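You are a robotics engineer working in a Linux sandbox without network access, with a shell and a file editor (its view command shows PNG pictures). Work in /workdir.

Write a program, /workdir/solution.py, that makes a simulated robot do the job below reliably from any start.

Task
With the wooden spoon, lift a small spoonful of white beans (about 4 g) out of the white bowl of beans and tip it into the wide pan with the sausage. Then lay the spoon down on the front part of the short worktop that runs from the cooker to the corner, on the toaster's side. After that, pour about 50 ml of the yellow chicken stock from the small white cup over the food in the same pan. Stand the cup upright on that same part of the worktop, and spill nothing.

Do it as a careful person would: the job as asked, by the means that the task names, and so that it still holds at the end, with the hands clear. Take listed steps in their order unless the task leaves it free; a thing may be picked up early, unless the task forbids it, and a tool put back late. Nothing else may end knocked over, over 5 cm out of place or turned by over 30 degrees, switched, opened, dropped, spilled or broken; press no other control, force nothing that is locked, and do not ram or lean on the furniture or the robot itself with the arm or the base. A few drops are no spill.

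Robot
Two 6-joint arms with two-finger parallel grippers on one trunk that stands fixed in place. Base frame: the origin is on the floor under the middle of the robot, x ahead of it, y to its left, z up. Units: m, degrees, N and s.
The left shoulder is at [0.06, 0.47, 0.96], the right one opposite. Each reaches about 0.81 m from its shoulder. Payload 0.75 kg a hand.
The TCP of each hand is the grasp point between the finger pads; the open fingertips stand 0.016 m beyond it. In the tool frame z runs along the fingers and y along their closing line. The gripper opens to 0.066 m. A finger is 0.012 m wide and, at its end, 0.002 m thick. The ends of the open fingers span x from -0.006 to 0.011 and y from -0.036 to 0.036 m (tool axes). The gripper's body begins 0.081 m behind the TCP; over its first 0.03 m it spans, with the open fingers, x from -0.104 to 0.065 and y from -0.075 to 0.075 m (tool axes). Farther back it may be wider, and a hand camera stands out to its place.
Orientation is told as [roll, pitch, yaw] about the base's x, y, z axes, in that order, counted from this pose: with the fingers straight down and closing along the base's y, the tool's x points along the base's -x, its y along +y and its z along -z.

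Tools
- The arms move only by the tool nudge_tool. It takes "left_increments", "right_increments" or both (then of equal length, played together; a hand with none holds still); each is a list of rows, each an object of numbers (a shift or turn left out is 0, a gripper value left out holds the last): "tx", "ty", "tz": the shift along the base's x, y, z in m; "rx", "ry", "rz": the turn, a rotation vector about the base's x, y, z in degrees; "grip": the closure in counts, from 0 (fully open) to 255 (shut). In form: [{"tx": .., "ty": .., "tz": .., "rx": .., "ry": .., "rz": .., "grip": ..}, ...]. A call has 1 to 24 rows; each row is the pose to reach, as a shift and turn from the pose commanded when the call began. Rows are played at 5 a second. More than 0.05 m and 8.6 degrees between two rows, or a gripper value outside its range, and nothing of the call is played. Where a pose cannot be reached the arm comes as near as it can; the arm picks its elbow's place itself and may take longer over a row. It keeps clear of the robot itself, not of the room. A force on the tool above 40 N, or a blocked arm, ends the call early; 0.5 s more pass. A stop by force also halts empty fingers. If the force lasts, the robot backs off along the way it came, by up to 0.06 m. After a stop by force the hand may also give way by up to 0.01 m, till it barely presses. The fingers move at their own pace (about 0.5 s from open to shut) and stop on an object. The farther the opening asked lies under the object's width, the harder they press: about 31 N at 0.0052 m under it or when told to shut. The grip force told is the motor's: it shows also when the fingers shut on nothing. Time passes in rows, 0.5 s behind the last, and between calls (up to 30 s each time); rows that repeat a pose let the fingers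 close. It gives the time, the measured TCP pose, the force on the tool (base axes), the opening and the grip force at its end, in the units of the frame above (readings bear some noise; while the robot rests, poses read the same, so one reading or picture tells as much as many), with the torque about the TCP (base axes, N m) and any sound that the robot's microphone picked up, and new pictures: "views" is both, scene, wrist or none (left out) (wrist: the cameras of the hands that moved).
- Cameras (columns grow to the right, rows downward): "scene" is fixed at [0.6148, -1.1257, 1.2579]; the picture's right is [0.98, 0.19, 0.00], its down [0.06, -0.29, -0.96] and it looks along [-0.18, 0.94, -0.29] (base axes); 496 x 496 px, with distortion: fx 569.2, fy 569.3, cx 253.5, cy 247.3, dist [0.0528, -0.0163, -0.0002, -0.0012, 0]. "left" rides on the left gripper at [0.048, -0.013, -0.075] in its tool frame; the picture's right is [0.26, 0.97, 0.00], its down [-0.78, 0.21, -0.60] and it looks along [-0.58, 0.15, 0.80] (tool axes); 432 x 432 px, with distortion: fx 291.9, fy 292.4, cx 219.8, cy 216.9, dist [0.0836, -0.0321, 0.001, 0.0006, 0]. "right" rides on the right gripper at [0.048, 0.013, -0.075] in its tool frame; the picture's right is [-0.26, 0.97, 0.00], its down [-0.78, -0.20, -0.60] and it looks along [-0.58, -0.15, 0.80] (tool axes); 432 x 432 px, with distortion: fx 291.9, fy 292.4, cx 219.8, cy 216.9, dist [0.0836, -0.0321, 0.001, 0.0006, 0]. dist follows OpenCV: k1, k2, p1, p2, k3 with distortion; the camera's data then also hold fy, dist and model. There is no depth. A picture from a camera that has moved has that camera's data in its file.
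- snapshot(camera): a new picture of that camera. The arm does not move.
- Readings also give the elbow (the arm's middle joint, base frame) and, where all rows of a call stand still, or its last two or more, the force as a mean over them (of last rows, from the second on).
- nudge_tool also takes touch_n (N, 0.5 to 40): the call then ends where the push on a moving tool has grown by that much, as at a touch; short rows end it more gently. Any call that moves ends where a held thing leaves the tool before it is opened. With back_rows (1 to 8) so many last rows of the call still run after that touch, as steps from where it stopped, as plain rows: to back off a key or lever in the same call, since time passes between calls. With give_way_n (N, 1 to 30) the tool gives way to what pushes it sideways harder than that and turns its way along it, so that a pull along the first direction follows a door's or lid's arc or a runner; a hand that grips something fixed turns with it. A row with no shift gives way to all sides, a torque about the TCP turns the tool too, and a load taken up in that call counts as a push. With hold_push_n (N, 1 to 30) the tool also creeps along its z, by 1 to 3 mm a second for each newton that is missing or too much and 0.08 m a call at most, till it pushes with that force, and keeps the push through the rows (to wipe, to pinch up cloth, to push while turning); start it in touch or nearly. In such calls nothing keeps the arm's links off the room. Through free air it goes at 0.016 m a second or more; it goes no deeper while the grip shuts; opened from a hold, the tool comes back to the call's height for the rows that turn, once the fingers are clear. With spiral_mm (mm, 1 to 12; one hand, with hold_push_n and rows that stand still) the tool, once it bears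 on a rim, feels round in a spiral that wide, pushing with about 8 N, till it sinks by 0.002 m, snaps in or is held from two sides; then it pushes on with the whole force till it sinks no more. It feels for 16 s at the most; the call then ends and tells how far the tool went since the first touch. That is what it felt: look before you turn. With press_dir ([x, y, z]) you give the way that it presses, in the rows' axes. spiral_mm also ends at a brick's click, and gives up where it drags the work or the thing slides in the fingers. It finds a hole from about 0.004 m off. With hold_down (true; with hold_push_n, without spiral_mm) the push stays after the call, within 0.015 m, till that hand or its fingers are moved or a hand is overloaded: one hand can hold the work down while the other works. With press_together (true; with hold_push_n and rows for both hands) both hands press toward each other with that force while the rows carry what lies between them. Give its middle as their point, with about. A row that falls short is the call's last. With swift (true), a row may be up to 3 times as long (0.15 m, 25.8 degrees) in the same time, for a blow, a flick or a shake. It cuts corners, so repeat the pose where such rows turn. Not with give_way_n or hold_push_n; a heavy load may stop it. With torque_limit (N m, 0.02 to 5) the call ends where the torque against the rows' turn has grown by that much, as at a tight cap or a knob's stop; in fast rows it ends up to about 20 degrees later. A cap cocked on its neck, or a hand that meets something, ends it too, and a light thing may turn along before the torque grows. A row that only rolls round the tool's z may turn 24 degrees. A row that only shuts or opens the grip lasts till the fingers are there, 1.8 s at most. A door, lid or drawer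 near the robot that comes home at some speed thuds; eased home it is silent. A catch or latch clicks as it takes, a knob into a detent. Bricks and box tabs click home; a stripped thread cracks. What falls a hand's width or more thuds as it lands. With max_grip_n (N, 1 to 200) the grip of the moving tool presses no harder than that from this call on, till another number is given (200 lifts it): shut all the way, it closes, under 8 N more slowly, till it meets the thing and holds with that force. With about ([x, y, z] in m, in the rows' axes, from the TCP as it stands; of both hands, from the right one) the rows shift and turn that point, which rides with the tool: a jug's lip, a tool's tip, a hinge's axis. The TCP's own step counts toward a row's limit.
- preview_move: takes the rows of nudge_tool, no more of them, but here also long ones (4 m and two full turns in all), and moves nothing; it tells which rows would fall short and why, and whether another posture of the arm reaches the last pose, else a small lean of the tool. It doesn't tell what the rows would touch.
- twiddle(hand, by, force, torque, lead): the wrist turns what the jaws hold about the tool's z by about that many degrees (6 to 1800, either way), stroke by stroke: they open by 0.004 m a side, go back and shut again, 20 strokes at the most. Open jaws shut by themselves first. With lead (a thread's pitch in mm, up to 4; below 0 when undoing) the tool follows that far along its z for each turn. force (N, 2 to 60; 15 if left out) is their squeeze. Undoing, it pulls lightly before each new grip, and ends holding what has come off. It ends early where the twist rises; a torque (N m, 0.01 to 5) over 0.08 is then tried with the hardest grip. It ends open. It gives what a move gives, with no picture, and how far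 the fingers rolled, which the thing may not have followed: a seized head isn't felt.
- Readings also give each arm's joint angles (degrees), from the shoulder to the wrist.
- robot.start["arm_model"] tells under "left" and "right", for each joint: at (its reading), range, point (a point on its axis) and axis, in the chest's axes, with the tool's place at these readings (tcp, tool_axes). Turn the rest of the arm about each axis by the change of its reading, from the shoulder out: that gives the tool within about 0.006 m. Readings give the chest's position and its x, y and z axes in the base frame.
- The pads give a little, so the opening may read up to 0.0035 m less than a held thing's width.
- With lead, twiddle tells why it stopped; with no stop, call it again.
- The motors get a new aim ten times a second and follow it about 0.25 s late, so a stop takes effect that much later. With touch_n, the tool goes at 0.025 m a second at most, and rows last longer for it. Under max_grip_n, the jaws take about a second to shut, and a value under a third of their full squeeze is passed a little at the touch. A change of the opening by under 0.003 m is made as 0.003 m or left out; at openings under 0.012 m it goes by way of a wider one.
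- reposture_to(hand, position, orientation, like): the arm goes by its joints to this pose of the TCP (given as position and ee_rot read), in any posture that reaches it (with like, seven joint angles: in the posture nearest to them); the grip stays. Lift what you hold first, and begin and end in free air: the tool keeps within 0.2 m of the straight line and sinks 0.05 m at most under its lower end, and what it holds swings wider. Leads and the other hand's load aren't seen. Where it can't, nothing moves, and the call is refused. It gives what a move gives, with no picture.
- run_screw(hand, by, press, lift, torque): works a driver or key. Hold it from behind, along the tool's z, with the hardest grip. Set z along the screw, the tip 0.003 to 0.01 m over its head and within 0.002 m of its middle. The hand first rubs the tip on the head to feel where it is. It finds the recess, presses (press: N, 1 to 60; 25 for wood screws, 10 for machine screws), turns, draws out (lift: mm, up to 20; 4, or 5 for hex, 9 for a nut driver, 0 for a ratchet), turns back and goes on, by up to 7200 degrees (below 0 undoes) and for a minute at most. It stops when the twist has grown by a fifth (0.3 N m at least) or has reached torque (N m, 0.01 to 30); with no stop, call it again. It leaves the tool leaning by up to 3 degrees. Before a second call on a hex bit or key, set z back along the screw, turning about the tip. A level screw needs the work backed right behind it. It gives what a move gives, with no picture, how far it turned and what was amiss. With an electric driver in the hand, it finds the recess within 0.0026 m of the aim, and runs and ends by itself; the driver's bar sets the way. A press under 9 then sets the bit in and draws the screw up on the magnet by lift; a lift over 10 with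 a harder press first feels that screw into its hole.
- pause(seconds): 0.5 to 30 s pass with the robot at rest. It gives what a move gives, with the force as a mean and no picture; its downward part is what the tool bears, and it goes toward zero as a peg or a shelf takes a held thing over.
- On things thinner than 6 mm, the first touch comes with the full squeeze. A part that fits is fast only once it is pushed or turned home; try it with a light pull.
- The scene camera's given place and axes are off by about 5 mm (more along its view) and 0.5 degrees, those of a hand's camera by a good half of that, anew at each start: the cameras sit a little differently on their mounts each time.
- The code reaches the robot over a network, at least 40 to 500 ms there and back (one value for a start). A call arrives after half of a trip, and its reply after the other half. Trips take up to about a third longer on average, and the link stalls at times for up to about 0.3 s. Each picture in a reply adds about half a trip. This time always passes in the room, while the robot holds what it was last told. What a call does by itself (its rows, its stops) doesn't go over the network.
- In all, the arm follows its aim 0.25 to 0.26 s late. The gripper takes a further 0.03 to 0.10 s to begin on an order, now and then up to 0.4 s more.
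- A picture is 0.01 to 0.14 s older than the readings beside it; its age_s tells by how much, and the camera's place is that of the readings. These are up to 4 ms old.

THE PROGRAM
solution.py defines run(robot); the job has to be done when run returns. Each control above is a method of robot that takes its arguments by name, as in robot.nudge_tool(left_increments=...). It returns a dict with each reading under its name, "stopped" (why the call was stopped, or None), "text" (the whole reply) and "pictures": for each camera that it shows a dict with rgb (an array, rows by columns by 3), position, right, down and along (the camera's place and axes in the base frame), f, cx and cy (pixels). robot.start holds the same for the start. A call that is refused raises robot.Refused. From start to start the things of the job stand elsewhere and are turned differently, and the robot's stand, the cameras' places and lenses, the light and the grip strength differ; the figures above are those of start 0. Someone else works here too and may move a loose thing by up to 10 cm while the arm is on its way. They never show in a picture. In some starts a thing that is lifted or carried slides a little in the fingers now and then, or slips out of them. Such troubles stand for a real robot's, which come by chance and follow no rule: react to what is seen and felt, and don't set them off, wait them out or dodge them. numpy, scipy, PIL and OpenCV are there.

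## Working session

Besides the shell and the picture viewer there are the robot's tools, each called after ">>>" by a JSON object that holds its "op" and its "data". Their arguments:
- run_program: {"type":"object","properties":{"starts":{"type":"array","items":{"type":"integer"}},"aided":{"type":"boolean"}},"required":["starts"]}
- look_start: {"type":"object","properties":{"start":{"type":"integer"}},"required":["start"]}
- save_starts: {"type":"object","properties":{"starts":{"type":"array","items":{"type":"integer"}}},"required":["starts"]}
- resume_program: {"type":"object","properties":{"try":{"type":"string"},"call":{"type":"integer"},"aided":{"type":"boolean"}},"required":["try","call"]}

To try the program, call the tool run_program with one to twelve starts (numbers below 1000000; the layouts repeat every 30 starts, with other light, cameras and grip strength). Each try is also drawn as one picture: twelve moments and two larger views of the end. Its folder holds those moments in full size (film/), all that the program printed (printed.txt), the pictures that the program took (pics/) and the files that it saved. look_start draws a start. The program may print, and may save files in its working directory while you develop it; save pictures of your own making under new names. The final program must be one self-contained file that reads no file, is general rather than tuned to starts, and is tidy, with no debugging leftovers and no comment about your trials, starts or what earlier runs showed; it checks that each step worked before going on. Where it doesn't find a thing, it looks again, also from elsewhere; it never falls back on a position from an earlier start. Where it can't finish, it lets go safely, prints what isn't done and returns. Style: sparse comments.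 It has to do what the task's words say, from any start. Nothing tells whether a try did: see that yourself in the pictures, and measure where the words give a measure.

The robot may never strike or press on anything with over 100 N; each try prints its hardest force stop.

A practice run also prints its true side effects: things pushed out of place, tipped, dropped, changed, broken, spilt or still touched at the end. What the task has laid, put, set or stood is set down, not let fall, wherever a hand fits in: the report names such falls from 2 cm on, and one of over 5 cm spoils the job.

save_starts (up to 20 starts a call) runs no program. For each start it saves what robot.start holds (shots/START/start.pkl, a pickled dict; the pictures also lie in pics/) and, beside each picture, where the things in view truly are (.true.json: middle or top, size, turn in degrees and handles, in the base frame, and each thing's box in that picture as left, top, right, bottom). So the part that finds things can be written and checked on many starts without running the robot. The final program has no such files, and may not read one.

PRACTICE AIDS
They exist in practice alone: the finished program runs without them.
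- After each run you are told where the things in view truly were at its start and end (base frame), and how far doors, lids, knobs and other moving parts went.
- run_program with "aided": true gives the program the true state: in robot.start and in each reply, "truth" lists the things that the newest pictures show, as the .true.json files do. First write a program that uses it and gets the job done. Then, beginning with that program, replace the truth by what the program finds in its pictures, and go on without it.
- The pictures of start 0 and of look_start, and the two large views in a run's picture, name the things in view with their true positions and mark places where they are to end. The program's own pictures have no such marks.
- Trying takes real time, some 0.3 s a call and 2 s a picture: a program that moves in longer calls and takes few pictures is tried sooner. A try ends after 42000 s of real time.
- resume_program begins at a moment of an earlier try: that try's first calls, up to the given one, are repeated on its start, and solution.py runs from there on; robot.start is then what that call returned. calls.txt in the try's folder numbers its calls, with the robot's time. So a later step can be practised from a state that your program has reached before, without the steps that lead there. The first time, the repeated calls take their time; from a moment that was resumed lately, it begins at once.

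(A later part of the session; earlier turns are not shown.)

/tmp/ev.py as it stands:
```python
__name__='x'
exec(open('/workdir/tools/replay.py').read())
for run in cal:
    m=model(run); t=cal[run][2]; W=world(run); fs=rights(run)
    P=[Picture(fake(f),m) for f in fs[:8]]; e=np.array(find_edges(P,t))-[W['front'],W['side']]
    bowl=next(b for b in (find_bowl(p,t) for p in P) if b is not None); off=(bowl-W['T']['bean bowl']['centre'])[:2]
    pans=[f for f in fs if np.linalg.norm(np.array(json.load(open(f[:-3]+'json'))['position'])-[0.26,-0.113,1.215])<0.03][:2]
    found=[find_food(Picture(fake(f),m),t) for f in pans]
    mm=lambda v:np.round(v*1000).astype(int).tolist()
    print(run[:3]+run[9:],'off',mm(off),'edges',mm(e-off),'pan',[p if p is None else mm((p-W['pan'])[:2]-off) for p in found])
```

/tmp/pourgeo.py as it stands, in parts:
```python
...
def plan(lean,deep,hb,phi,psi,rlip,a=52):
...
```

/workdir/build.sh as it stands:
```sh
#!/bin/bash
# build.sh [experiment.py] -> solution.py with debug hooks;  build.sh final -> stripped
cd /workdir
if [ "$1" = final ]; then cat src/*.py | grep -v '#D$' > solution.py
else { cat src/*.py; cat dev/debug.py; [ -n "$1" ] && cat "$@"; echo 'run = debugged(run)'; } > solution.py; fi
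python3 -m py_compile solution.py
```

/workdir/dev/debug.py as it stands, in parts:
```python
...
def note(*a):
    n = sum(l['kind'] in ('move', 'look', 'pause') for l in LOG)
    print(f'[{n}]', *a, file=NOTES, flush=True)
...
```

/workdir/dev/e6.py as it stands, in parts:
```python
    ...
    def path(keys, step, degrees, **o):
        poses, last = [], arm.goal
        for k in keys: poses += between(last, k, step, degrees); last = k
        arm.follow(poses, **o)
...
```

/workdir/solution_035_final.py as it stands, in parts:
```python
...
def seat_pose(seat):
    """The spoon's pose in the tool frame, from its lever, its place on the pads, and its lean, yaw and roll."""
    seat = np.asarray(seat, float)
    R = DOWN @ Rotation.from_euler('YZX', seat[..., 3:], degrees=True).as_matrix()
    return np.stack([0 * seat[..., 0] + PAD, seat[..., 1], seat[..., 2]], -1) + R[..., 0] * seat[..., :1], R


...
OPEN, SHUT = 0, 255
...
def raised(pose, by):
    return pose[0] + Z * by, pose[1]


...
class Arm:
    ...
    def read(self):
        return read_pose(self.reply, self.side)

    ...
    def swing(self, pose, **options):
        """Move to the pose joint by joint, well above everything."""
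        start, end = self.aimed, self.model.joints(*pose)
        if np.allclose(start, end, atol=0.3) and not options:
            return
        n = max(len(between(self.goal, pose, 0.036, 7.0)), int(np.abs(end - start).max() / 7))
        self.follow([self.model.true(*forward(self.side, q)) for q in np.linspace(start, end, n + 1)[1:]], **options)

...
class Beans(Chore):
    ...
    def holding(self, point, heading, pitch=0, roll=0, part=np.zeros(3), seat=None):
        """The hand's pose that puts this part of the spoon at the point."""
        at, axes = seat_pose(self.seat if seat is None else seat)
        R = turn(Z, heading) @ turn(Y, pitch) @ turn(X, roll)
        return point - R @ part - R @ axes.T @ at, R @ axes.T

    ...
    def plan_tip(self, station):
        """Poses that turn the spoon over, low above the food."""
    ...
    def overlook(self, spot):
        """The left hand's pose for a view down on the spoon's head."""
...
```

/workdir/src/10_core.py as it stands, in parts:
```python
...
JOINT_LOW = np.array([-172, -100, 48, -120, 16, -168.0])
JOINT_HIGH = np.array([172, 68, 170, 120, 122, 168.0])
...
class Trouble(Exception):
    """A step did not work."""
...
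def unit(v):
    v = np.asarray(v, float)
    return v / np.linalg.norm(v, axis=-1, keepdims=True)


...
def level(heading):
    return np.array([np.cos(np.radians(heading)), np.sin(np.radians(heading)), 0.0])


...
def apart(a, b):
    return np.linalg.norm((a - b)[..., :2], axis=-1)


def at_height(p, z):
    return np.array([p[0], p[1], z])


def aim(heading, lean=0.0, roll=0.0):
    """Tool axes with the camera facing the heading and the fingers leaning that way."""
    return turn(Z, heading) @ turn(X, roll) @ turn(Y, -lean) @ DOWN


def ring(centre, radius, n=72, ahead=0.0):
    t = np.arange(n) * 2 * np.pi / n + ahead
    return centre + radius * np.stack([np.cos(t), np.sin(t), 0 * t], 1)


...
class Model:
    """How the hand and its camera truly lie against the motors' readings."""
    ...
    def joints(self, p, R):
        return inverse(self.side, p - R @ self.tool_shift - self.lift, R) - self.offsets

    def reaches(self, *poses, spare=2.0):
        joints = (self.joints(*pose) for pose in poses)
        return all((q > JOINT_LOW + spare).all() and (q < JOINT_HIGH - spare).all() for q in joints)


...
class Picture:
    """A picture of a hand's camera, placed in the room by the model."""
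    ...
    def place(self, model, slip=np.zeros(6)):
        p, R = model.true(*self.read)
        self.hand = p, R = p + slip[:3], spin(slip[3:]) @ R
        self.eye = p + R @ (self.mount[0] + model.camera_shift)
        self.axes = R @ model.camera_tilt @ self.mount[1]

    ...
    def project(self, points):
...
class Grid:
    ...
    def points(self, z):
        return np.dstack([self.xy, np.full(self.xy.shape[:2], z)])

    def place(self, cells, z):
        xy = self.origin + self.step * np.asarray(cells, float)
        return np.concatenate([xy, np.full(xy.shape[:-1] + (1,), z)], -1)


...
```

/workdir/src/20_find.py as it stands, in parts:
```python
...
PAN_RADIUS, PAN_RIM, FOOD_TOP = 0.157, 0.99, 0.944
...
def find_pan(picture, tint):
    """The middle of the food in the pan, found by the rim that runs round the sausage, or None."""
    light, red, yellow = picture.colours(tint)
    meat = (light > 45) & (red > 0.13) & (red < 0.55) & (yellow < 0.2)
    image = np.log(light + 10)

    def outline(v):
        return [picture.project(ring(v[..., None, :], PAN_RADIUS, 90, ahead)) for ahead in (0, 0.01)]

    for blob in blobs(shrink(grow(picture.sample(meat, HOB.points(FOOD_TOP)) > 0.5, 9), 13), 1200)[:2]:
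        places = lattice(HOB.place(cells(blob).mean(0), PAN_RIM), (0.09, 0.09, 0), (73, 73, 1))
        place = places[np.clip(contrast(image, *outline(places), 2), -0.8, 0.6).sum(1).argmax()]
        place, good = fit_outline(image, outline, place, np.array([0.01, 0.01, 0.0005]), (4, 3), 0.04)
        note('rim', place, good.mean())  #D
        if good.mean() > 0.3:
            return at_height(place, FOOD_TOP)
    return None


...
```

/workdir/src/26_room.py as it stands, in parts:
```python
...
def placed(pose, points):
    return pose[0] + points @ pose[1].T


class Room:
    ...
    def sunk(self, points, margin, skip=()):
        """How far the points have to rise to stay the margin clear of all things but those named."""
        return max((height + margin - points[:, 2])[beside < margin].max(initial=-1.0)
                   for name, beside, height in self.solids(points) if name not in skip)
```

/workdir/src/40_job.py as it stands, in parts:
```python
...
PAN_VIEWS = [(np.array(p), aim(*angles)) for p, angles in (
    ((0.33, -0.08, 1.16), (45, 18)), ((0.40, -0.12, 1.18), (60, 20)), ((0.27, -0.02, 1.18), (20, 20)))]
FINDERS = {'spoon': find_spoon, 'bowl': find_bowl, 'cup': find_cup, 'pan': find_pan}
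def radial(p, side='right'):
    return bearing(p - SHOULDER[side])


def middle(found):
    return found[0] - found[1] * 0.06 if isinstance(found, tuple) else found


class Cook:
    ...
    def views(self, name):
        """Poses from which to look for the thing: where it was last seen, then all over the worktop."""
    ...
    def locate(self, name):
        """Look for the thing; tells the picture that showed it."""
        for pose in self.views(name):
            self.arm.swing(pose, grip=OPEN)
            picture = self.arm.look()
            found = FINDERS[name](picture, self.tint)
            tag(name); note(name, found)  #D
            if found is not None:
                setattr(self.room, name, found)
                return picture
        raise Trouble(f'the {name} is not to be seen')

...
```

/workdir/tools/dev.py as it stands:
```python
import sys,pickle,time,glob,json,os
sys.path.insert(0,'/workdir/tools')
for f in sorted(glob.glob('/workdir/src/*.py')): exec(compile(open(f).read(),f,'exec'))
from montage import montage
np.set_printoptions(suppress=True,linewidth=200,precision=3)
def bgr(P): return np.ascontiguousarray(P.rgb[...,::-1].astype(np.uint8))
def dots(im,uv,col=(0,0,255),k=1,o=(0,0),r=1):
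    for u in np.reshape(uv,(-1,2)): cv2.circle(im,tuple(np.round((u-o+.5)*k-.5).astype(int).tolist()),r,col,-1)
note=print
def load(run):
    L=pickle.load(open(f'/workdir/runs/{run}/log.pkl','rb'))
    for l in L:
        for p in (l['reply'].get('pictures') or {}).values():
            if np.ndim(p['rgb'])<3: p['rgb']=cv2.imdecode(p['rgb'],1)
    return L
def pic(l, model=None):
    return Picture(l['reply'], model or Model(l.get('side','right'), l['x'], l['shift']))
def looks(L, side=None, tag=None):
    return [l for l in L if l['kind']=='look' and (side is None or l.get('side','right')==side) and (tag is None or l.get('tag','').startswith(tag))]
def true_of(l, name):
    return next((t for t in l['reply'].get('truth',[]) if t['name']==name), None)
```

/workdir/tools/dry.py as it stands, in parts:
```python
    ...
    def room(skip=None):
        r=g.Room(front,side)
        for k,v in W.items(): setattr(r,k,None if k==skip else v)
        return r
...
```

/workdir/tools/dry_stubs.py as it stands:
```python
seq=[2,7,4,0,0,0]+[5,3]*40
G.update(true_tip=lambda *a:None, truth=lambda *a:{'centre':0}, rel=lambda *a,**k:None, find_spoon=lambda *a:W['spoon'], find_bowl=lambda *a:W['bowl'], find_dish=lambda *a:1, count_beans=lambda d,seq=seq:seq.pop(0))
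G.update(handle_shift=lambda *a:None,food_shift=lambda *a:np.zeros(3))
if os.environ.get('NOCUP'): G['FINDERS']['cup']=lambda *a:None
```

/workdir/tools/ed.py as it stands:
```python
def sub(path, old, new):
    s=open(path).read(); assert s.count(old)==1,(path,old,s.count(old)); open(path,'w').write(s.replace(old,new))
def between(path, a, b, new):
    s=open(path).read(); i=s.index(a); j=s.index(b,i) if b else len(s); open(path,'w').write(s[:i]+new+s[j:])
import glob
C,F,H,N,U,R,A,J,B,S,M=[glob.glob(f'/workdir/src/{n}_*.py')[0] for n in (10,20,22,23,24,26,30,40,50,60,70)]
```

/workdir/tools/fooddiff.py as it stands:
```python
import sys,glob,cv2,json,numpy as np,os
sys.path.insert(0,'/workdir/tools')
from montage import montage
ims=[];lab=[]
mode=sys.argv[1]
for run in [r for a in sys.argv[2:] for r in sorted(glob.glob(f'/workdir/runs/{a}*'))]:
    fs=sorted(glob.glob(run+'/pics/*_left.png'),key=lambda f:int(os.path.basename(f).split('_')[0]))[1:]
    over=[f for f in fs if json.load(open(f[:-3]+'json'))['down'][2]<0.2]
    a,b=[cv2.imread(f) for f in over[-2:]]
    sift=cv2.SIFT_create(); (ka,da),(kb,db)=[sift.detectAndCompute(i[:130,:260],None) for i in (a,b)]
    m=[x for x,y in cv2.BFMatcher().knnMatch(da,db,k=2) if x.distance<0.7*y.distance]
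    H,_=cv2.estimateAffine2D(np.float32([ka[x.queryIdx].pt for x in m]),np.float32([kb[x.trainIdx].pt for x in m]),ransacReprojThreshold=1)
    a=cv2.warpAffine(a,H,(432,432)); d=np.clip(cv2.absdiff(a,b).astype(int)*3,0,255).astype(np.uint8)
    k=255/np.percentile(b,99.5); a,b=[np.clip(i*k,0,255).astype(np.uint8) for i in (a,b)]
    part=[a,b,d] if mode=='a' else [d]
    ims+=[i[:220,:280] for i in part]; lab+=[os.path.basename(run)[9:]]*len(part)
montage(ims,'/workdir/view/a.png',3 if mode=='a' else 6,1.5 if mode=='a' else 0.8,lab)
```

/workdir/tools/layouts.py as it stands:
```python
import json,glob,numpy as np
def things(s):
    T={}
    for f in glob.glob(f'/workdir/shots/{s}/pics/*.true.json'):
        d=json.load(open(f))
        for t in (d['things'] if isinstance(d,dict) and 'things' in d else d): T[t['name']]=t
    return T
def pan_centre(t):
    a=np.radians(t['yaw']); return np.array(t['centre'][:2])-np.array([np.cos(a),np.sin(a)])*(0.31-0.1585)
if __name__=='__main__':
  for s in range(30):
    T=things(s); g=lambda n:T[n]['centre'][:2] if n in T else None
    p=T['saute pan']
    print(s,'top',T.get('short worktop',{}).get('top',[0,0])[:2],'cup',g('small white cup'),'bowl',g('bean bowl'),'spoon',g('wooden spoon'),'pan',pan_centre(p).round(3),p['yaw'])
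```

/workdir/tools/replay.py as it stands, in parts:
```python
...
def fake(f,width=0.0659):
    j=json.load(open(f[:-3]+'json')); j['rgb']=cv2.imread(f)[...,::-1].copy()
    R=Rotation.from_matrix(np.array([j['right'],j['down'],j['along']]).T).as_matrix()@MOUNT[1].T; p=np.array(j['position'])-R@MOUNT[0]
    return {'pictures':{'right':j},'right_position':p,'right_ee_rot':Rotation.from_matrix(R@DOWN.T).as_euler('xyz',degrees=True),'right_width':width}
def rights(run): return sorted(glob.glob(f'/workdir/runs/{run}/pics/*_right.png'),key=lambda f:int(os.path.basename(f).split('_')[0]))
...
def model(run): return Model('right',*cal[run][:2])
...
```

```bash
cd /workdir && cat > /tmp/pv2.py <<'EOF'
__name__='x'
exec(open('/workdir/tools/replay.py').read())
m=Model('right')
f=rights('037_start172')[1]; P=Picture(fake(f),m)
pans=[]
for s in range(30):
    T=things(s); p=T['saute pan']; c2=np.array(p['centre']); d=unit((np.array(p['handles'][0])-c2)*[1,1,0]); pans.append(at_height(c2-d*0.111,PAN_RIM))
def share(pose,c):
    P.read=pose; P.place(m); u=P.project(ring(c,PAN_RADIUS)); return ((u>3).all(1)&(u[:,0]<429)&(u[:,1]<290)).mean()
for p,a in (((0.33,-0.08,1.16),(45,18)),((0.27,-0.16,1.17),(55,15)),((0.29,-0.14,1.19),(52,22)),((0.36,-0.08,1.17),(45,32)),((0.37,-0.16,1.17),(65,22)),((0.38,-0.18,1.17),(65,22)),((0.25,-0.08,1.17),(30,22)),((0.25,-0.1,1.17),(30,22))):
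    pose=np.array(p),aim(*a); q=m.joints(*pose); sh=[share(pose,c) for c in pans]
    print(p,a,np.round(q).astype(int),round(min((q-JOINT_LOW).min(),(JOINT_HIGH-q).min()),1),np.round(np.percentile(sh,[0,10,50,100]),2))
EOF
python3 /tmp/pv2.py; sed -i 's/find_food/find_pan/' /tmp/ev.py; OMP_NUM_THREADS=1 python3 /tmp/ev.py
```

```text
(0.33, -0.08, 1.16) (45, 18) [57 15 52 -4 95 11] 3.7 [0.56 0.76 1.   1.  ]
(0.27, -0.16, 1.17) (55, 15) [56 -4 74  0 94  1] 26.4 [0.58 0.61 0.72 1.  ]
(0.29, -0.14, 1.19) (52, 22) [56 -2 70 -1 90  4] 21.7 [0.88 1.   1.   1.  ]
(0.36, -0.08, 1.17) (45, 32) [54  8 64 -5 76  9] 16.3 [0.46 0.55 1.   1.  ]
(0.37, -0.16, 1.17) (65, 22) [ 41   5  65   9  90 -22] 16.9 [0.65 0.86 1.   1.  ]
(0.38, -0.18, 1.17) (65, 22) [ 38   4  66  10  90 -26] 18.3 [0.67 0.81 1.   1.  ]
(0.25, -0.08, 1.17) (30, 22) [ 70   6  63 -14  93  38] 15.4 [0.65 0.86 1.   1.  ]
(0.25, -0.1, 1.17) (30, 22) [ 69   2  69 -14  92  37] 20.7 [0.64 0.8  1.   1.  ]
030120 off [-2, -7] edges [-7, 2] pan [[-10, -8], [0, -2]]
030121 off [-7, 8] edges [4, -2] pan [[-18, -10], [-18, -10]]
030122 off [-2, 3] edges [-2, 1] pan [[-21, -7], [-21, -7]]
030135 off [-4, 1] edges [3, -1] pan [[-18, -4], [-19, -5]]
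030136 off [-2, 9] edges [-1, -1] pan [[-22, -10], [-22, -10]]
030143 off [2, 1] edges [-2, 2] pan [[-22, -7]]
030145 off [4, 7] edges [-1, -2] pan [[-23, -11], [-24, -11]]
030148 off [6, -10] edges [-2, 2] pan [[6, 7], [5, 6]]
031123 off [-4, -19] edges [-3, 3] pan [[13, 0], [13, 1]]
031124 off [-2, -13] edges [-1, 3] pan [[5, 0], [4, 0]]
031125 off [-5, -1] edges [3, 0] pan [[-11, -9], [-11, -9]]
031126 off [-12, 7] edges [2, -1] pan [[6, -5], [6, -5]]
031127 off [-8, -5] edges [4, 0] pan [[-8, -10], [-8, -10]]
031128 off [0, -2] edges [0, 1] pan [[-11, -4], [-11, -4]]
031129 off [-1, 7] edges [1, 2] pan [[0, 9], [-19, -9]]
031130 off [-7, -2] edges [-8, -1] pan [[-14, -5], [-14, -5]]
031131 off [-12, 11] edges [2, -2] pan [[-20, -7], [-20, -7]]
031132 off [0, -13] edges [2, 3] pan [[15, 7], [10, 3]]
031133 off [-6, -4] edges [1, 1] pan [[-9, -9], [-9, -9]]
031143 off [2, 2] edges [-2, 1] pan [[-21, -7], [-21, -7]]
032124 off [-2, -13] edges [-1, 3] pan [[5, 1], [2, 0]]
032132 off [0, -14] edges [2, 3] pan [[14, 6], [11, 4]]
032134 off [9, 1] edges [0, 2] pan [[-12, -9], [-12, -9]]
032137 off [2, -1] edges [2, 1] pan [[16, 0], [9, -4]]
032138 off [5, -2] edges [-1, -1] pan [[-11, -10], [-11, -10]]
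032139 off [-5, 7] edges [-1, -2] pan [[-19, -5], [-19, -5]]
032140 off [-1, 2] edges [-2, -2] pan [[6, -5], [5, -5]]
032141 off [-4, 16] edges [-1, -2] pan [[-2, -6], [-2, -6]]
032142 off [-1, -15] edges [-2, 0] pan [[7, 6], [7, 6]]
032144 off [1, -1] edges [-1, 0] pan [[-16, -6], [-16, -6]]
032146 off [-5, 3] edges [4, -2] pan [[-14, -4], [-14, -4]]
032147 off [0, 2] edges [-1, -1] pan [[-15, -9], [-15, -9]]
035149 off [-3, -4] edges [1, 0] pan [[-10, -5], [-10, -5]]
035150 off [-2, -7] edges [0, 2] pan [[-10, -9], [-11, -9]]
035151 off [-4, 7] edges [-1, -1] pan [[-20, -10], [-21, -10]]
035152 off [-2, 2] edges [-4, 2] pan [[-21, -6], [-21, -6]]
035153 off [-6, -18] edges [3, 2] pan [[14, 0], [14, 1]]
035154 off [-2, -13] edges [1, 3] pan [[4, 1], [4, 1]]
035155 off [-6, 0] edges [4, -1] pan [[-10, -10], [-10, -10]]
035156 off [-11, 7] edges [1, -2] pan [[5, -5], [6, -5]]
035157 off [-8, -6] edges [3, 0] pan [[-8, -10], [-8, -10]]
035158 off [1, -2] edges [-1, 3] pan [[-12, -4], [-12, -4]]
035159 off [-3, 8] edges [4, -3] pan [[-16, -11], [-16, -11]]
035160 off [-6, -2] edges [-7, -1] pan [[-14, -4], [-14, -4]]
037161 off [-12, 12] edges [1, -1] pan [[-20, -8], [-20, -8]]
037162 off [0, -14] edges [-1, 3] pan [[15, 8], [14, 7]]
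037163 off [-7, -4] edges [2, 1] pan [[-9, -9], [-9, -10]]
037164 off [12, 0] edges [-3, 3] pan [[-15, -8], [-15, -8]]
037165 off [-4, 0] edges [0, 1] pan [[-17, -2], [-18, -3]]
037166 off [-1, 11] edges [-1, -3] pan [[-22, -11], [-22, -11]]
037167 off [0, -1] edges [2, -1] pan [[11, -5], [10, -5]]
037168 off [4, -2] edges [1, -1] pan [[-11, -10], [-11, -10]]
037169 off [-6, 8] edges [-2, -3] pan [[-18, -6], [-18, -6]]
037170 off [0, 1] edges [-4, -1] pan [[5, -3], [5, -3]]
037171 off [-5, 16] edges [2, -2] pan [[-3, -7], [-2, -7]]
037172 off [-2, -14] edges [4, -1] pan [[5, 5], [6, 6]]
```

```bash
cd /workdir && cat tools/layouts.py; ls runs/037_start162 runs/032_start132 | head -40; cat dev/debug.py; cat dev/common.py
```

```text
import json,glob,numpy as np
def things(s):
    T={}
    for f in glob.glob(f'/workdir/shots/{s}/pics/*.true.json'):
        d=json.load(open(f))
        for t in (d['things'] if isinstance(d,dict) and 'things' in d else d): T[t['name']]=t
    return T
def pan_centre(t):
    a=np.radians(t['yaw']); return np.array(t['centre'][:2])-np.array([np.cos(a),np.sin(a)])*(0.31-0.1585)
if __name__=='__main__':
  for s in range(30):
    T=things(s); g=lambda n:T[n]['centre'][:2] if n in T else None
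    p=T['saute pan']
    print(s,'top',T.get('short worktop',{}).get('top',[0,0])[:2],'cup',g('small white cup'),'bowl',g('bean bowl'),'spoon',g('wooden spoon'),'pan',pan_centre(p).round(3),p['yaw'])
runs/032_start132:
calls.txt
film
film.png
log.pkl
notes.txt
pics
printed.txt
solution.py

runs/037_start162:
calls.txt
film
film.png
pics
printed.txt
solution.py
import pickle, traceback
LOG, NOTES = [], open('notes.txt', 'w')
np.set_printoptions(suppress=True, linewidth=200, precision=4)
def log(kind, reply, **extra):
    LOG.append(dict(kind=kind, reply=dict(reply), **extra))
def note(*a):
    n = sum(l['kind'] in ('move', 'look', 'pause') for l in LOG)
    print(f'[{n}]', *a, file=NOTES, flush=True)
def truth(arm, name):
    for l in LOG[::-1]:
        for t in l['reply'].get('truth', []):
            if t['name'] == name: return t
def debugged(f):
    def run(robot):
        log('start', robot.start)
        try: f(robot)
        except Exception: note(traceback.format_exc()); print('CRASH', traceback.format_exc()[-120:])
        finally:
            for l in LOG:
                if l['reply'].get('pictures'):
                    l['reply']['pictures'] = {k: {**p, 'rgb': cv2.imencode('.jpg', np.asarray(p['rgb'], np.uint8), [cv2.IMWRITE_JPEG_QUALITY, 97, cv2.IMWRITE_JPEG_SAMPLING_FACTOR, cv2.IMWRITE_JPEG_SAMPLING_FACTOR_444])[1]} for k, p in l['reply']['pictures'].items()}
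            pickle.dump(LOG, open('log.pkl', 'wb'))
    return run
def tag(name, **extra):
    LOG[-1].update(tag=name, **extra)
V = {'dry': 0}
def rel(arm, tag, name='wooden spoon'):
    t = truth(arm, name); p, R = arm.pose
    if t: note('TRUE', tag, arm.reply['clock'], 'w', arm.width, 'd', np.round((np.array(t['centre']) - p) @ R * 1000, 1), 'tilt', t['tilt'], t['foot_top_z'], t['centre'])
def true_tip(self, seat):
    P = Picture(LOG[-1]['reply'], self.arm.model)
    t = truth(None, 'wooden spoon')
    if not t: return
    c = np.array(t['centre']); d = unit(c - t['handles'][0]); tip = c + d * 0.163
    f = lambda s: np.round((P.from_tool(placed(seat_pose(s), X * 0.0375)) - tip) * 1000).astype(int)
    note('TIPERR fit', f(seat), 'held', f(self.seat), 'pitch', round(-np.degrees(np.arcsin(d[2])), 1), round(-np.degrees(np.arcsin((P.hand[1] @ seat_pose(seat)[1])[2, 0])), 1))
```

```bash
cd /workdir && python3 -c "
import sys; sys.path.insert(0,'tools')
from layouts import *
for s in (1,2,3,12,6,21,4,11,22): print(s,things(s)['saute pan'])
print([k for k in things(2)])
for s in (2,12):
  for k,t in things(s).items():
    if 'saus' in k or 'cook' in k or 'hob' in k: print(s,t)
"
```

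```text
1 {'name': 'saute pan', 'centre': [0.405, 0.054, 0.967], 'size': [0.62, 0.317, 0.098], 'yaw': -154.0, 'tilt': 0, 'foot_top_z': [0.918, 1.016], 'handles': [[0.221, -0.036, 1.006]], 'box': [-2, 126, 6, 140]}
2 {'name': 'saute pan', 'centre': [0.405, 0.054, 0.967], 'size': [0.62, 0.317, 0.098], 'yaw': -154.0, 'tilt': 0, 'foot_top_z': [0.918, 1.016], 'handles': [[0.221, -0.036, 1.006]]}
3 {'name': 'saute pan', 'centre': [0.405, 0.054, 0.967], 'size': [0.62, 0.317, 0.098], 'yaw': -154.0, 'tilt': 0, 'foot_top_z': [0.918, 1.016], 'handles': [[0.221, -0.036, 1.006]]}
12 {'name': 'saute pan', 'centre': [0.405, 0.054, 0.967], 'size': [0.62, 0.317, 0.098], 'yaw': -154.0, 'tilt': 0, 'foot_top_z': [0.918, 1.016], 'handles': [[0.221, -0.036, 1.006]], 'box': [-3, 110, 23, 154]}
6 {'name': 'saute pan', 'centre': [0.485, 0.077, 0.967], 'size': [0.62, 0.317, 0.098], 'yaw': 6.0, 'tilt': 0, 'foot_top_z': [0.918, 1.016], 'handles': [[0.688, 0.098, 1.006]]}
21 {'name': 'saute pan', 'centre': [0.492, 0.05, 0.967], 'size': [0.62, 0.317, 0.098], 'yaw': 0.0, 'tilt': 0, 'foot_top_z': [0.918, 1.016], 'handles': [[0.696, 0.05, 1.006]]}
4 {'name': 'saute pan', 'centre': [0.316, -0.006, 0.967], 'size': [0.62, 0.317, 0.098], 'yaw': -171.0, 'tilt': 0, 'foot_top_z': [0.918, 1.016], 'handles': [[0.114, -0.039, 1.006]]}
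11 {'name': 'saute pan', 'centre': [0.339, 0.108, 0.967], 'size': [0.62, 0.317, 0.098], 'yaw': -178.0, 'tilt': 0, 'foot_top_z': [0.918, 1.016], 'handles': [[0.135, 0.102, 1.006]], 'box': [-3, 96, 23, 136]}
22 {'name': 'saute pan', 'centre': [0.372, 0.056, 0.967], 'size': [0.62, 0.317, 0.098], 'yaw': 178.0, 'tilt': 0, 'foot_top_z': [0.918, 1.016], 'handles': [[0.168, 0.063, 1.006]]}
['wooden spoon', 'bean bowl', 'saute pan', 'short worktop', 'small white cup', 'phone', 'toaster cancel button', 'saucepan', 'salt pig', 'toaster browning dial']
```

```bash
cd /workdir && cat > /tmp/e.py <<'EOF'
exec(open('/workdir/tools/ed.py').read())
sub(J,"""    ((0.33, -0.08, 1.16), (45, 18)), ((0.40, -0.12, 1.18), (60, 20)), ((0.27, -0.02, 1.18), (20, 20)))]""",
"""    ((0.33, -0.08, 1.16), (45, 18)), ((0.29, -0.14, 1.19), (52, 22)), ((0.37, -0.16, 1.17), (65, 22)),
    ((0.25, -0.1, 1.17), (30, 22)))]""")
sub(J,"""        for pose in self.views(name):
            self.arm.swing(pose, grip=OPEN)""","""        for pose in self.views(name):
            if not self.arm.model.reaches(pose, spare=-4):
                continue
            self.arm.swing(pose, grip=OPEN)""")
sub(F,"if good.mean() > 0.3:\n            return at_height(place, FOOD_TOP)","if good.mean() > 0.28:\n            return at_height(place, FOOD_TOP)")
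EOF
python3 /tmp/e.py && ./build.sh dev/common.py && time OMP_NUM_THREADS=1 python3 tools/dry.py 'range(30)' '[0]' 'SETBACK|TIP '; grep -h 'TIP ' runs/03[0-2]*/notes.txt | head -40; cat src/22_held.py
```

```text
0,16 ok   TIP [40.0, 15.0, -1.0, 0.05, 1.01]
1,2,27 ok   TIP [40.0, 15.0, -1.0, 0.01, 1.01]
3,12,18,19 ok   TIP [40.0, 15.0, -1.0, 0.02, 1.01]
4,6,21 ok   TIP [0.0, 30.0, 1.0, 0.0, 0.99]
5,10 ok   TIP [20.0, 15.0, 1.0, 0.03, 1.01]
7,9,13 ok   TIP [40.0, 15.0, -1.0, 0.03, 1.0]
8 ok   TIP [40.0, 30.0, 1.0, 0.0, 0.99]
11 ok   TIP [20.0, 15.0, 1.0, 0.0, 1.01]
14 ok   TIP [20.0, 15.0, 1.0, 0.0, 1.0]
15 ok   TIP [40.0, 15.0, -1.0, 0.05, 1.02]
17 ok   TIP [40.0, 30.0, 1.0, 0.01, 0.99]
20 ok   TIP [20.0, 30.0, -1.0, 0.0, 0.99]
22,28 ok   TIP [20.0, 30.0, 1.0, 0.0, 0.99]
23 ok   TIP [40.0, 15.0, -1.0, 0.04, 1.01]
24 ok   TIP [40.0, 15.0, -1.0, 0.07, 1.01]
25 ok   TIP [40.0, 0.0, -1.0, 0.0, 1.03]
26 ok   TIP [0.0, 30.0, 1.0, 0.01, 0.99]
29 ok   TIP [40.0, 15.0, 1.0, 0.0, 1.01]
30 runs 0 bad; rows 1043.0 calls 172.0
[205] TIP [40.0, 15.0, -1.0, 0.05, 1.01]
[130] TIP [20.0, 15.0, 1.0, 0.04, 1.01]
[71] TIP [20.0, 15.0, 1.0, 0.0, 1.01]
[178] TIP [40.0, 15.0, -1.0, 0.01, 1.02]
[72] TIP [40.0, 15.0, -1.0, 0.07, 1.01]
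[160] TIP [40.0, 15.0, -1.0, 0.06, 1.01]
[266] TIP [0.0, 30.0, 1.0, 0.01, 0.99]
[152] TIP [40.0, 15.0, 1.0, 0.0, 1.01]
[116] TIP [0.0, 30.0, 1.0, 0.0, 0.99]
[87] TIP [20.0, 15.0, 1.0, 0.04, 1.01]
[156] TIP [0.0, 30.0, 1.0, 0.0, 0.99]
[142] TIP [40.0, 15.0, -1.0, 0.01, 1.02]
[99] TIP [20.0, 30.0, 1.0, 0.0, 0.99]
[80] TIP [20.0, 15.0, 1.0, 0.05, 1.01]
[191] TIP [40.0, 15.0, 1.0, 0.0, 1.01]
[223] TIP [40.0, 30.0, 1.0, 0.0, 0.99]
[96] TIP [40.0, 30.0, 1.0, 0.01, 0.99]
[71] TIP [20.0, 15.0, 1.0, 0.05, 1.01]
[124] TIP [0.0, 0.0, 1.0, 0.08, 1.02]
[241] TIP [0.0, 30.0, 1.0, 0.0, 0.99]
[148] TIP [40.0, 15.0, -1.0, 0.0, 1.01]
[87] TIP [20.0, 15.0, 1.0, 0.0, 1.01]
[184] TIP [20.0, 15.0, 1.0, 0.0, 1.01]
[262] TIP [40.0, 15.0, 1.0, 0.0, 1.01]
[170] TIP [40.0, 15.0, -1.0, 0.01, 1.01]
[155] TIP [20.0, 30.0, 1.0, 0.0, 0.99]
[89] TIP [0.0, 30.0, 1.0, 0.0, 0.99]
[188] TIP [20.0, 30.0, 1.0, 0.0, 0.99]
[154] TIP [40.0, 15.0, -1.0, 0.06, 1.01]
[81] TIP [0.0, 30.0, 1.0, 0.01, 0.99]
[80] TIP [40.0, 15.0, 1.0, 0.01, 1.01]


# ---------------------------------------------------------------- the spoon in the hand

PAD = 0.004
HANDLE_SHAPE = (-0.29, -0.23, -0.17, -0.12, -0.08, -0.04), (0.005, 0.0056, 0.006, 0.0055, 0.005, 0.0046)


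def head_rim(t):
    """Points on the rim of the spoon's head, in the spoon's frame."""
    return np.stack([HEAD_LENGTH / 2 * np.cos(t), HEAD_WIDTH / 2 * np.sin(t) * (1 + 0.115 * np.cos(t)), 0 * t + 0.0035], -1)


def seat_depth(opening):
    """The fingers close in toward their tips, so the opening tells how deep the handle lies."""
    return 0.010 - (0.0092 - opening) / 0.26


def seat_pose(seat):
    """The spoon's pose in the tool frame, from its lever, its place on the pads, and its lean, yaw and roll."""
    seat = np.asarray(seat, float)
    R = DOWN @ Rotation.from_euler('YZX', seat[..., 3:], degrees=True).as_matrix()
    return np.stack([0 * seat[..., 0] + PAD, seat[..., 1], seat[..., 2]], -1) + R[..., 0] * seat[..., :1], R


def held_outline(picture, seats):
    """For each seat: pixels on the spoon's edge, pixels just ahead of them, and which the fingers leave in view."""
    origin, R = seat_pose(seats)
    eye = np.einsum('ni,nij->nj', picture.to_tool(picture.eye) - origin, R)
    along = np.linspace(0.06, -0.06, 40) - seats[:, :1]
    side = unit(np.cross(eye, X))[:, None] * np.interp(along, *HANDLE_SHAPE)[..., None]
    t = np.radians(np.linspace(-150, 150, 50))
    axis, rims = along[..., None] * X, [np.broadcast_to(head_rim(t + d), (len(seats), 50, 3)) for d in (0, 0.01)]
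    on = np.concatenate([axis + side, axis - side, rims[0]], 1)
    ahead = np.concatenate([axis + side - 1e-4 * X, axis - side + 1e-4 * X, rims[1]], 1)
    on, ahead = (np.einsum('nij,nkj->nki', R, points) + origin[:, None] for points in (on, ahead))
    eye = picture.to_tool(picture.eye)
    past = eye + (on - eye) * ((eye[0] - 0.021) / np.maximum(eye[0] - on[..., :1], 1e-3))
    gap = picture.width / 2 + 0.092 * (0.016 - past[..., 2])
    seen = (on[..., 0] > 0.016) | ((on[..., 0] < -0.014) & (past[..., 1] < gap - 0.0008) & (on[..., 1] < 0.002))
    return picture.project(picture.from_tool(on)), picture.project(picture.from_tool(ahead)), seen


def fit_seat(picture, tint, guess):
    """How the spoon sits in the fingers, and the share of its outline that was seen."""
    r, g, _ = np.moveaxis(cv2.GaussianBlur(picture.rgb, (0, 0), 0.8), 2, 0)
    image = (r - np.exp(tint[0]) * g) / (cv2.GaussianBlur(g, (0, 0), 6) + 25)
    seat = np.r_[guess[0], -0.0005, seat_depth(picture.width) - 0.002, 20, 0, guess[5]]
    for reach, spans, counts in ((4, (0, 0, 0.004, 30, 0, 0), (1, 1, 3, 41, 1, 1)),
                                 (2, (0, 0.0006, 0.002, 2.5, 0.3, 14), (1, 3, 3, 7, 3, 5))):
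        seats = lattice(seat, spans, counts)
        on, ahead, seen = held_outline(picture, seats)
        score = (np.clip(contrast(image, on, ahead, reach), -0.1, 0.12) * seen).sum(1)
        seat = seats[(score - 0.01 * np.abs(seats - guess)[:, [3, 5]].sum(1)).argmax()]
    seen = held_outline(picture, seat[None])[2][0]
    seat, good = fit_outline(image, lambda v: [part[0, seen] for part in held_outline(picture, v[None])[:2]], seat,
                             np.array([0.001, 0.0003, 0.002, 3, 0.3, 2]), (4, 3), 0.012)
    fit_seat.parts = [(good[m[seen]].sum(), m[seen].sum()) for m in ((np.arange(130) < 80) & (np.arange(130) % 40 > 20), np.arange(130) >= 80)]  #D
    return seat, good.mean()
real	0m23.414s
user	0m44.884s
sys	0m0.360s
```

```bash
cd /workdir && cat > /tmp/e.py <<'EOF'
exec(open('/workdir/tools/ed.py').read())
between(B,"    def plan_tip(self, station):","    def overlook(self, spot):",'''    def plan_tip(self, station):
        """Poses that lower the spoon into the pan and turn it over; the beans are to land beside the heap, not bounce off it."""
        pan, plans = self.room.pan, []
        out = radial(station)
        shares = [(s, 0) for s in (0.25, 0.5, 0.75, 1)] + [(1, s) for s in np.linspace(0.2, 1, 5)]
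        for around, aside, pitch, side in product(range(0, 360, 15), (0, 20, 40), (0, 12, 22), (1, -1)):
            head = at_height(pan + level(around) * 0.118 - level(out - side * (aside + 90 - pitch)) * 0.036, 0.97)
            poses = [self.holding(station + (head - station) * s, out - side * aside * s, pitch * s, side * 70 * roll)
                     for s, roll in shares if apart(head, pan) < 0.11]
            if poses and self.arm.model.reaches(poses[-1]):
                poses = [raised(pose, max(0, self.room.sunk(self.points(pose), 0.018))) for pose in poses]
                if self.arm.model.reaches(*poses):
                    height = np.mean([placed(pose, seat_pose(self.seat)[0])[2] for pose in poses[-4:]])
                    plans.append((height + 0.3 * apart(head, pan) + 0.0001 * aside, poses))
                    plans[-1] += (((around - out + 180) % 360 - 180, aside, pitch, side, apart(head, pan) * 100, height * 100),)  #D
        if not plans:
            raise Trouble('the pan is out of reach')
        note('TIP', len(plans), np.round(min(plans, key=lambda plan: plan[0])[2], 1).tolist())  #D
        return min(plans, key=lambda plan: plan[0])[1]

''')
EOF
python3 /tmp/e.py && ./build.sh dev/common.py && time OMP_NUM_THREADS=1 python3 tools/dry.py 'range(30)' '[0]' 'SETBACK|TIP '; python3 tools/fooddiff.py a 030_start135 035_start152 037_start161
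```

```text
0,16 ok   TIP 7 [-139.2, 0.0, 0.0, 1.0, 9.8, 101.6]
1,27 ok   TIP 17 [-142.2, 20.0, 0.0, 1.0, 9.0, 102.1]
2 ok   TIP 18 [172.8, 40.0, 0.0, -1.0, 9.5, 101.5]
3,12 ok   TIP 19 [-142.2, 20.0, 0.0, 1.0, 9.0, 102.1]
4 ok   TIP 95 [-112.8, 40.0, 22.0, 1.0, 8.2, 98.3]
5,18 ok   TIP 19 [-142.3, 20.0, 0.0, 1.0, 9.0, 102.1]
6 ok   TIP 81 [-104.6, 40.0, 12.0, 1.0, 8.3, 98.6]
7,13 ok   TIP 18 [-142.2, 20.0, 0.0, 1.0, 9.0, 102.1]
8 ok   TIP 45 [-127.0, 20.0, 12.0, 1.0, 8.8, 100.2]
9 ok   TIP 19 [172.7, 40.0, 0.0, -1.0, 9.5, 101.5]
10 ok   TIP 20 [-137.6, 0.0, 0.0, 1.0, 9.7, 101.6]
11 ok   TIP 28 [-131.1, 20.0, 12.0, 1.0, 9.0, 100.5]
14 ok   TIP 35 [-139.7, 20.0, 12.0, 1.0, 9.4, 100.3]
15 ok   TIP 9 [166.4, 20.0, 12.0, -1.0, 11.0, 102.6]
17 ok   TIP 42 [-118.1, 20.0, 12.0, 1.0, 8.5, 100.2]
19 ok   TIP 17 [-140.4, 0.0, 0.0, 1.0, 9.9, 101.6]
20 ok   TIP 52 [-111.3, 20.0, 12.0, 1.0, 8.3, 100.2]
21 ok   TIP 91 [-103.3, 20.0, 22.0, 1.0, 8.4, 98.5]
22 ok   TIP 50 [-111.0, 20.0, 12.0, 1.0, 8.3, 100.2]
23 ok   TIP 9 [-139.2, 0.0, 0.0, 1.0, 9.8, 101.6]
24 ok   TIP 6 [-165.2, 20.0, 0.0, 1.0, 10.2, 104.5]
25 ok   TIP 8 [-139.2, 0.0, 0.0, 1.0, 9.8, 101.6]
26 ok   TIP 80 [-112.1, 20.0, 22.0, 1.0, 8.6, 98.6]
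28 ok   TIP 60 [-147.1, 40.0, 22.0, 1.0, 9.3, 99.3]
29 ok   TIP 27 [-140.2, 20.0, 12.0, 1.0, 9.5, 100.3]
30 runs 0 bad; rows 1042.0 calls 172.0
real	0m24.871s
user	0m47.767s
sys	0m0.339s
```

View /workdir/view/a.png

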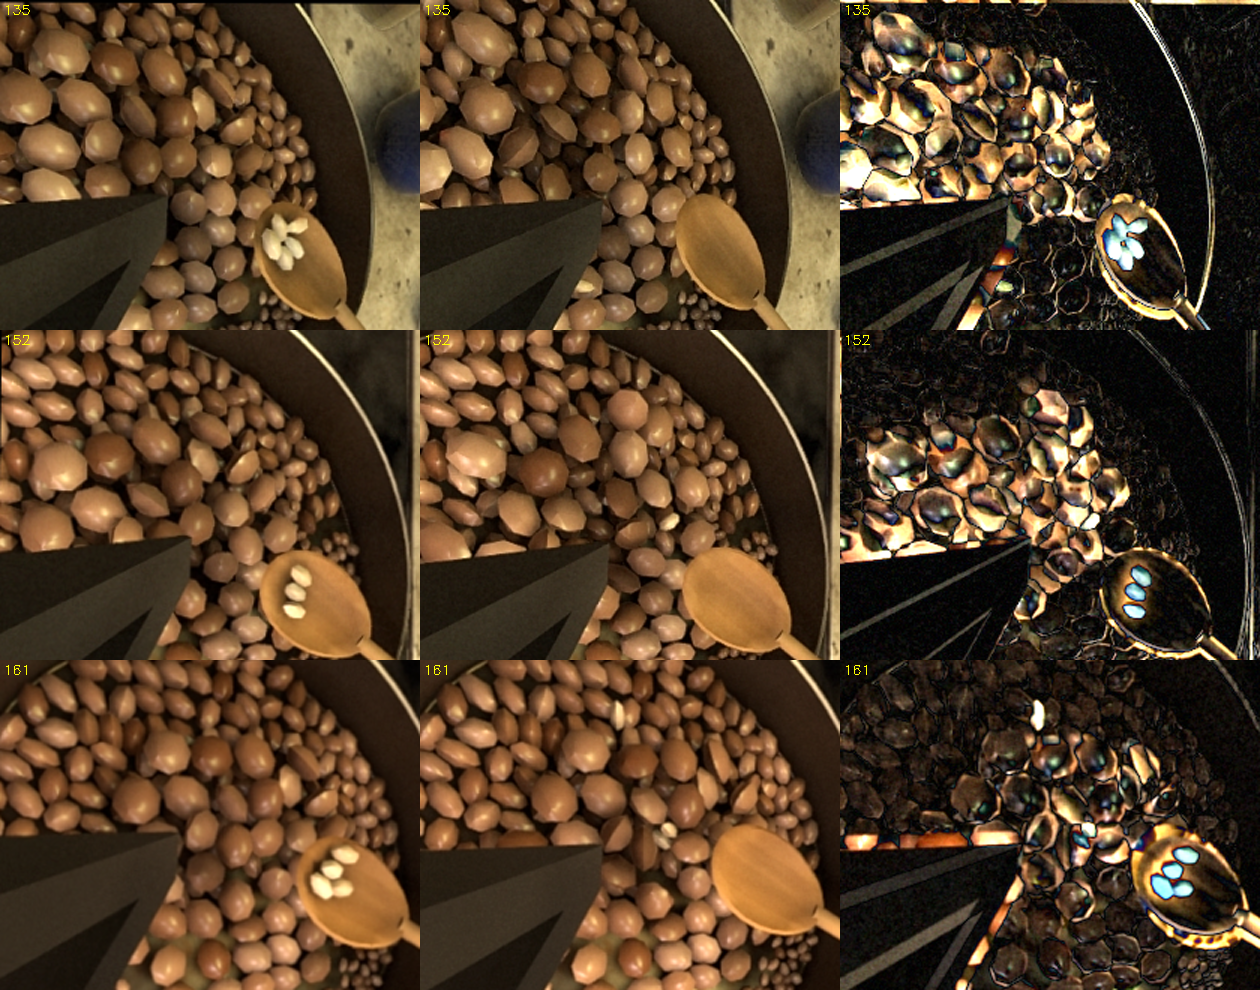

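```bash
cd /workdir && cat > /tmp/e.py <<'EOF'
exec(open('/workdir/tools/ed.py').read())
between(B,"    def plan_tip(self, station):","    def overlook(self, spot):",'''    def plan_tip(self, station):
        """Poses that lower the spoon and turn it over, so that the beans land beside the loose heap in the pan's middle."""
        pan, out, plans = self.room.pan, radial(station), []
        shares = [(s, 0) for s in (0.25, 0.5, 0.75, 1)] + [(1, s) for s in np.linspace(0.2, 1, 5)]
        for around, radius, aside, pitch, side in product(range(100, 201, 10), (0.118, 0.106, 0.09), (0, 20, 40), (0, 11, 22), (1, -1)):
            head = at_height(pan + level(out - side * around) * radius - level(out - side * (aside + 90 - pitch)) * 0.036, 0.97)
            if apart(head, pan) > 0.12 or not self.arm.model.reaches(self.holding(head, out - side * aside, pitch), spare=-4):
                continue
            poses = [self.holding(station + (head - station) * s, out - side * aside * s, pitch * s, side * 70 * roll)
                     for s, roll in shares]
            poses = [raised(pose, max(0, self.room.sunk(self.points(pose), 0.018))) for pose in poses]
            if self.arm.model.reaches(*poses):
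                height = np.mean([placed(pose, seat_pose(self.seat)[0])[2] for pose in poses[-4:]])
                plans.append((height + 0.3 * apart(head, pan) - radius + 0.0001 * aside, poses))
                plans[-1] += ((around, radius * 100, aside, pitch, side, apart(head, pan) * 100, height * 100),)  #D
        if not plans:
            raise Trouble('the pan is out of reach')
        note('TIP', len(plans), np.round(min(plans, key=lambda plan: plan[0])[2], 1).tolist())  #D
        return min(plans, key=lambda plan: plan[0])[1]

''')
EOF
python3 /tmp/e.py && ./build.sh dev/common.py && time OMP_NUM_THREADS=1 python3 tools/dry.py 'range(30)' '[0]' 'SETBACK|TIP ';  OMP_NUM_THREADS=1 python3 tools/dry.py 'range(30)' '[3]' 'SETBACK|TIP '
```

```text
0 ok   TIP 41 [140.0, 11.8, 0.0, 0.0, 1.0, 9.9, 101.6]
1 ok   TIP 120 [150.0, 11.8, 20.0, 11.0, 1.0, 9.9, 100.9]
2 ok   TIP 115 [150.0, 11.8, 20.0, 11.0, 1.0, 9.9, 100.9]
3,13 ok   TIP 125 [150.0, 11.8, 20.0, 11.0, 1.0, 9.9, 100.9]
4 ok   TIP 522 [110.0, 11.8, 40.0, 22.0, 1.0, 8.2, 98.3]
5 ok   TIP 129 [150.0, 11.8, 20.0, 11.0, 1.0, 9.9, 100.9]
6 ok   TIP 492 [110.0, 11.8, 20.0, 22.0, 1.0, 8.6, 98.6]
7 ok   TIP 122 [150.0, 11.8, 20.0, 11.0, 1.0, 9.9, 100.9]
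8 ok   TIP 318 [120.0, 11.8, 20.0, 11.0, 1.0, 8.5, 100.4]
9 ok   TIP 123 [150.0, 11.8, 20.0, 11.0, 1.0, 9.9, 100.9]
10 ok   TIP 151 [140.0, 11.8, 20.0, 11.0, 1.0, 9.4, 100.4]
11 ok   TIP 202 [130.0, 11.8, 20.0, 11.0, 1.0, 8.9, 100.7]
12 ok   TIP 128 [150.0, 11.8, 20.0, 11.0, 1.0, 9.9, 100.9]
14 ok   TIP 267 [130.0, 11.8, 20.0, 11.0, 1.0, 8.9, 100.4]
15 ok   TIP 77 [170.0, 11.8, 20.0, 11.0, -1.0, 11.2, 102.6]
16 ok   TIP 44 [140.0, 11.8, 0.0, 0.0, 1.0, 9.9, 101.6]
17 ok   TIP 307 [120.0, 11.8, 20.0, 11.0, 1.0, 8.5, 100.4]
18 ok   TIP 124 [150.0, 11.8, 20.0, 11.0, 1.0, 9.9, 100.9]
19 ok   TIP 108 [150.0, 11.8, 0.0, 0.0, 1.0, 10.5, 101.6]
20 ok   TIP 358 [110.0, 11.8, 20.0, 11.0, 1.0, 8.3, 100.3]
21 ok   TIP 517 [100.0, 11.8, 20.0, 22.0, 1.0, 8.3, 98.5]
22 ok   TIP 350 [110.0, 11.8, 20.0, 11.0, 1.0, 8.3, 100.3]
23 ok   TIP 61 [140.0, 11.8, 0.0, 0.0, 1.0, 9.9, 101.6]
24 ok   TIP 43 [160.0, 11.8, 0.0, 11.0, -1.0, 11.8, 103.1]
25 ok   TIP 48 [140.0, 11.8, 0.0, 0.0, 1.0, 9.9, 101.6]
26 ok   TIP 483 [130.0, 11.8, 40.0, 22.0, 1.0, 8.6, 98.6]
27 ok   TIP 117 [150.0, 11.8, 20.0, 11.0, 1.0, 9.9, 100.9]
28 ok   TIP 412 [130.0, 11.8, 20.0, 22.0, 1.0, 9.4, 99.4]
29 ok   TIP 191 [130.0, 11.8, 20.0, 11.0, 1.0, 8.9, 100.4]
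30 runs 0 bad; rows 1042.0 calls 173.0
0.3 ok   TIP 279 [120.0, 11.8, 20.0, 11.0, 1.0, 8.5, 100.4]
1.3 ok   TIP 129 [150.0, 11.8, 20.0, 11.0, 1.0, 9.9, 100.9]
2.3 ok   TIP 14 [170.0, 11.8, 0.0, 0.0, 1.0, 11.7, 102.3]
3.3 ok   TIP 11 [160.0, 11.8, 0.0, 0.0, 1.0, 11.1, 102.1]
4.3 ok   TIP 247 [130.0, 11.8, 20.0, 11.0, 1.0, 8.9, 100.4]
5.3 ok   TIP 422 [140.0, 11.8, 40.0, 22.0, 1.0, 9.0, 98.9]
6.3 ok   TIP 354 [110.0, 11.8, 20.0, 11.0, 1.0, 8.3, 100.3]
7.3 ok   TIP 427 [130.0, 11.8, 20.0, 22.0, 1.0, 9.4, 99.4]
8.3 ok   TIP 523 [120.0, 11.8, 40.0, 22.0, 1.0, 8.3, 98.5]
9.3 ok   TIP 47 [150.0, 11.8, 0.0, 0.0, 1.0, 10.5, 101.6]
10.3 ok   TIP 49 [140.0, 11.8, 0.0, 0.0, 1.0, 9.9, 101.6]
11.3 ok   TIP 25 [150.0, 11.8, 0.0, 0.0, 1.0, 10.5, 101.6]
12.3 ok   TIP 311 [120.0, 11.8, 20.0, 11.0, 1.0, 8.5, 100.4]
13.3 ok   TIP 405 [130.0, 11.8, 20.0, 22.0, 1.0, 9.4, 99.4]
14.3 ok   TIP 137 [150.0, 11.8, 20.0, 11.0, 1.0, 9.9, 101.6]
15.3 ok   TIP 45 [160.0, 11.8, 0.0, 0.0, 1.0, 11.1, 102.1]
16.3 ok   TIP 10 [150.0, 11.8, 0.0, 0.0, 1.0, 10.5, 101.6]
17.3 ok   TIP 245 [130.0, 11.8, 20.0, 11.0, 1.0, 8.9, 100.4]
18.3 ok   TIP 42 [160.0, 11.8, 0.0, 11.0, -1.0, 11.8, 103.1]
19.3,23.3,24.3 ok  ['Not done: tip the beans into the pan, lay the spoon down, pour the stock, stand the cup on the worktop (the pan is out of reach).'] SETBACK the pan is out of reach [('serve', 1450), ('tip', 1430), ('plan_tip', 1357)]
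20.3 ok   TIP 81 [140.0, 11.8, 0.0, 0.0, 1.0, 9.9, 101.6]
21.3 ok   TIP 489 [110.0, 11.8, 20.0, 22.0, 1.0, 8.6, 98.6]
22.3 ok   TIP 97 [140.0, 11.8, 0.0, 0.0, 1.0, 9.9, 101.6]
25.3 ok   TIP 117 [140.0, 11.8, 0.0, 0.0, 1.0, 9.9, 101.6]
26.3 ok   TIP 200 [140.0, 11.8, 20.0, 11.0, 1.0, 9.4, 100.4]
27.3 ok   TIP 339 [120.0, 11.8, 20.0, 11.0, 1.0, 8.5, 100.4]
28.3 ok   TIP 329 [120.0, 11.8, 20.0, 11.0, 1.0, 8.5, 100.4]
29.3 ok   TIP 69 [150.0, 11.8, 20.0, 0.0, 1.0, 9.3, 102.0]
30 runs 3 bad; rows 2060.0 calls 271.0
real	0m31.823s
user	1m2.530s
sys	0m0.305s
```

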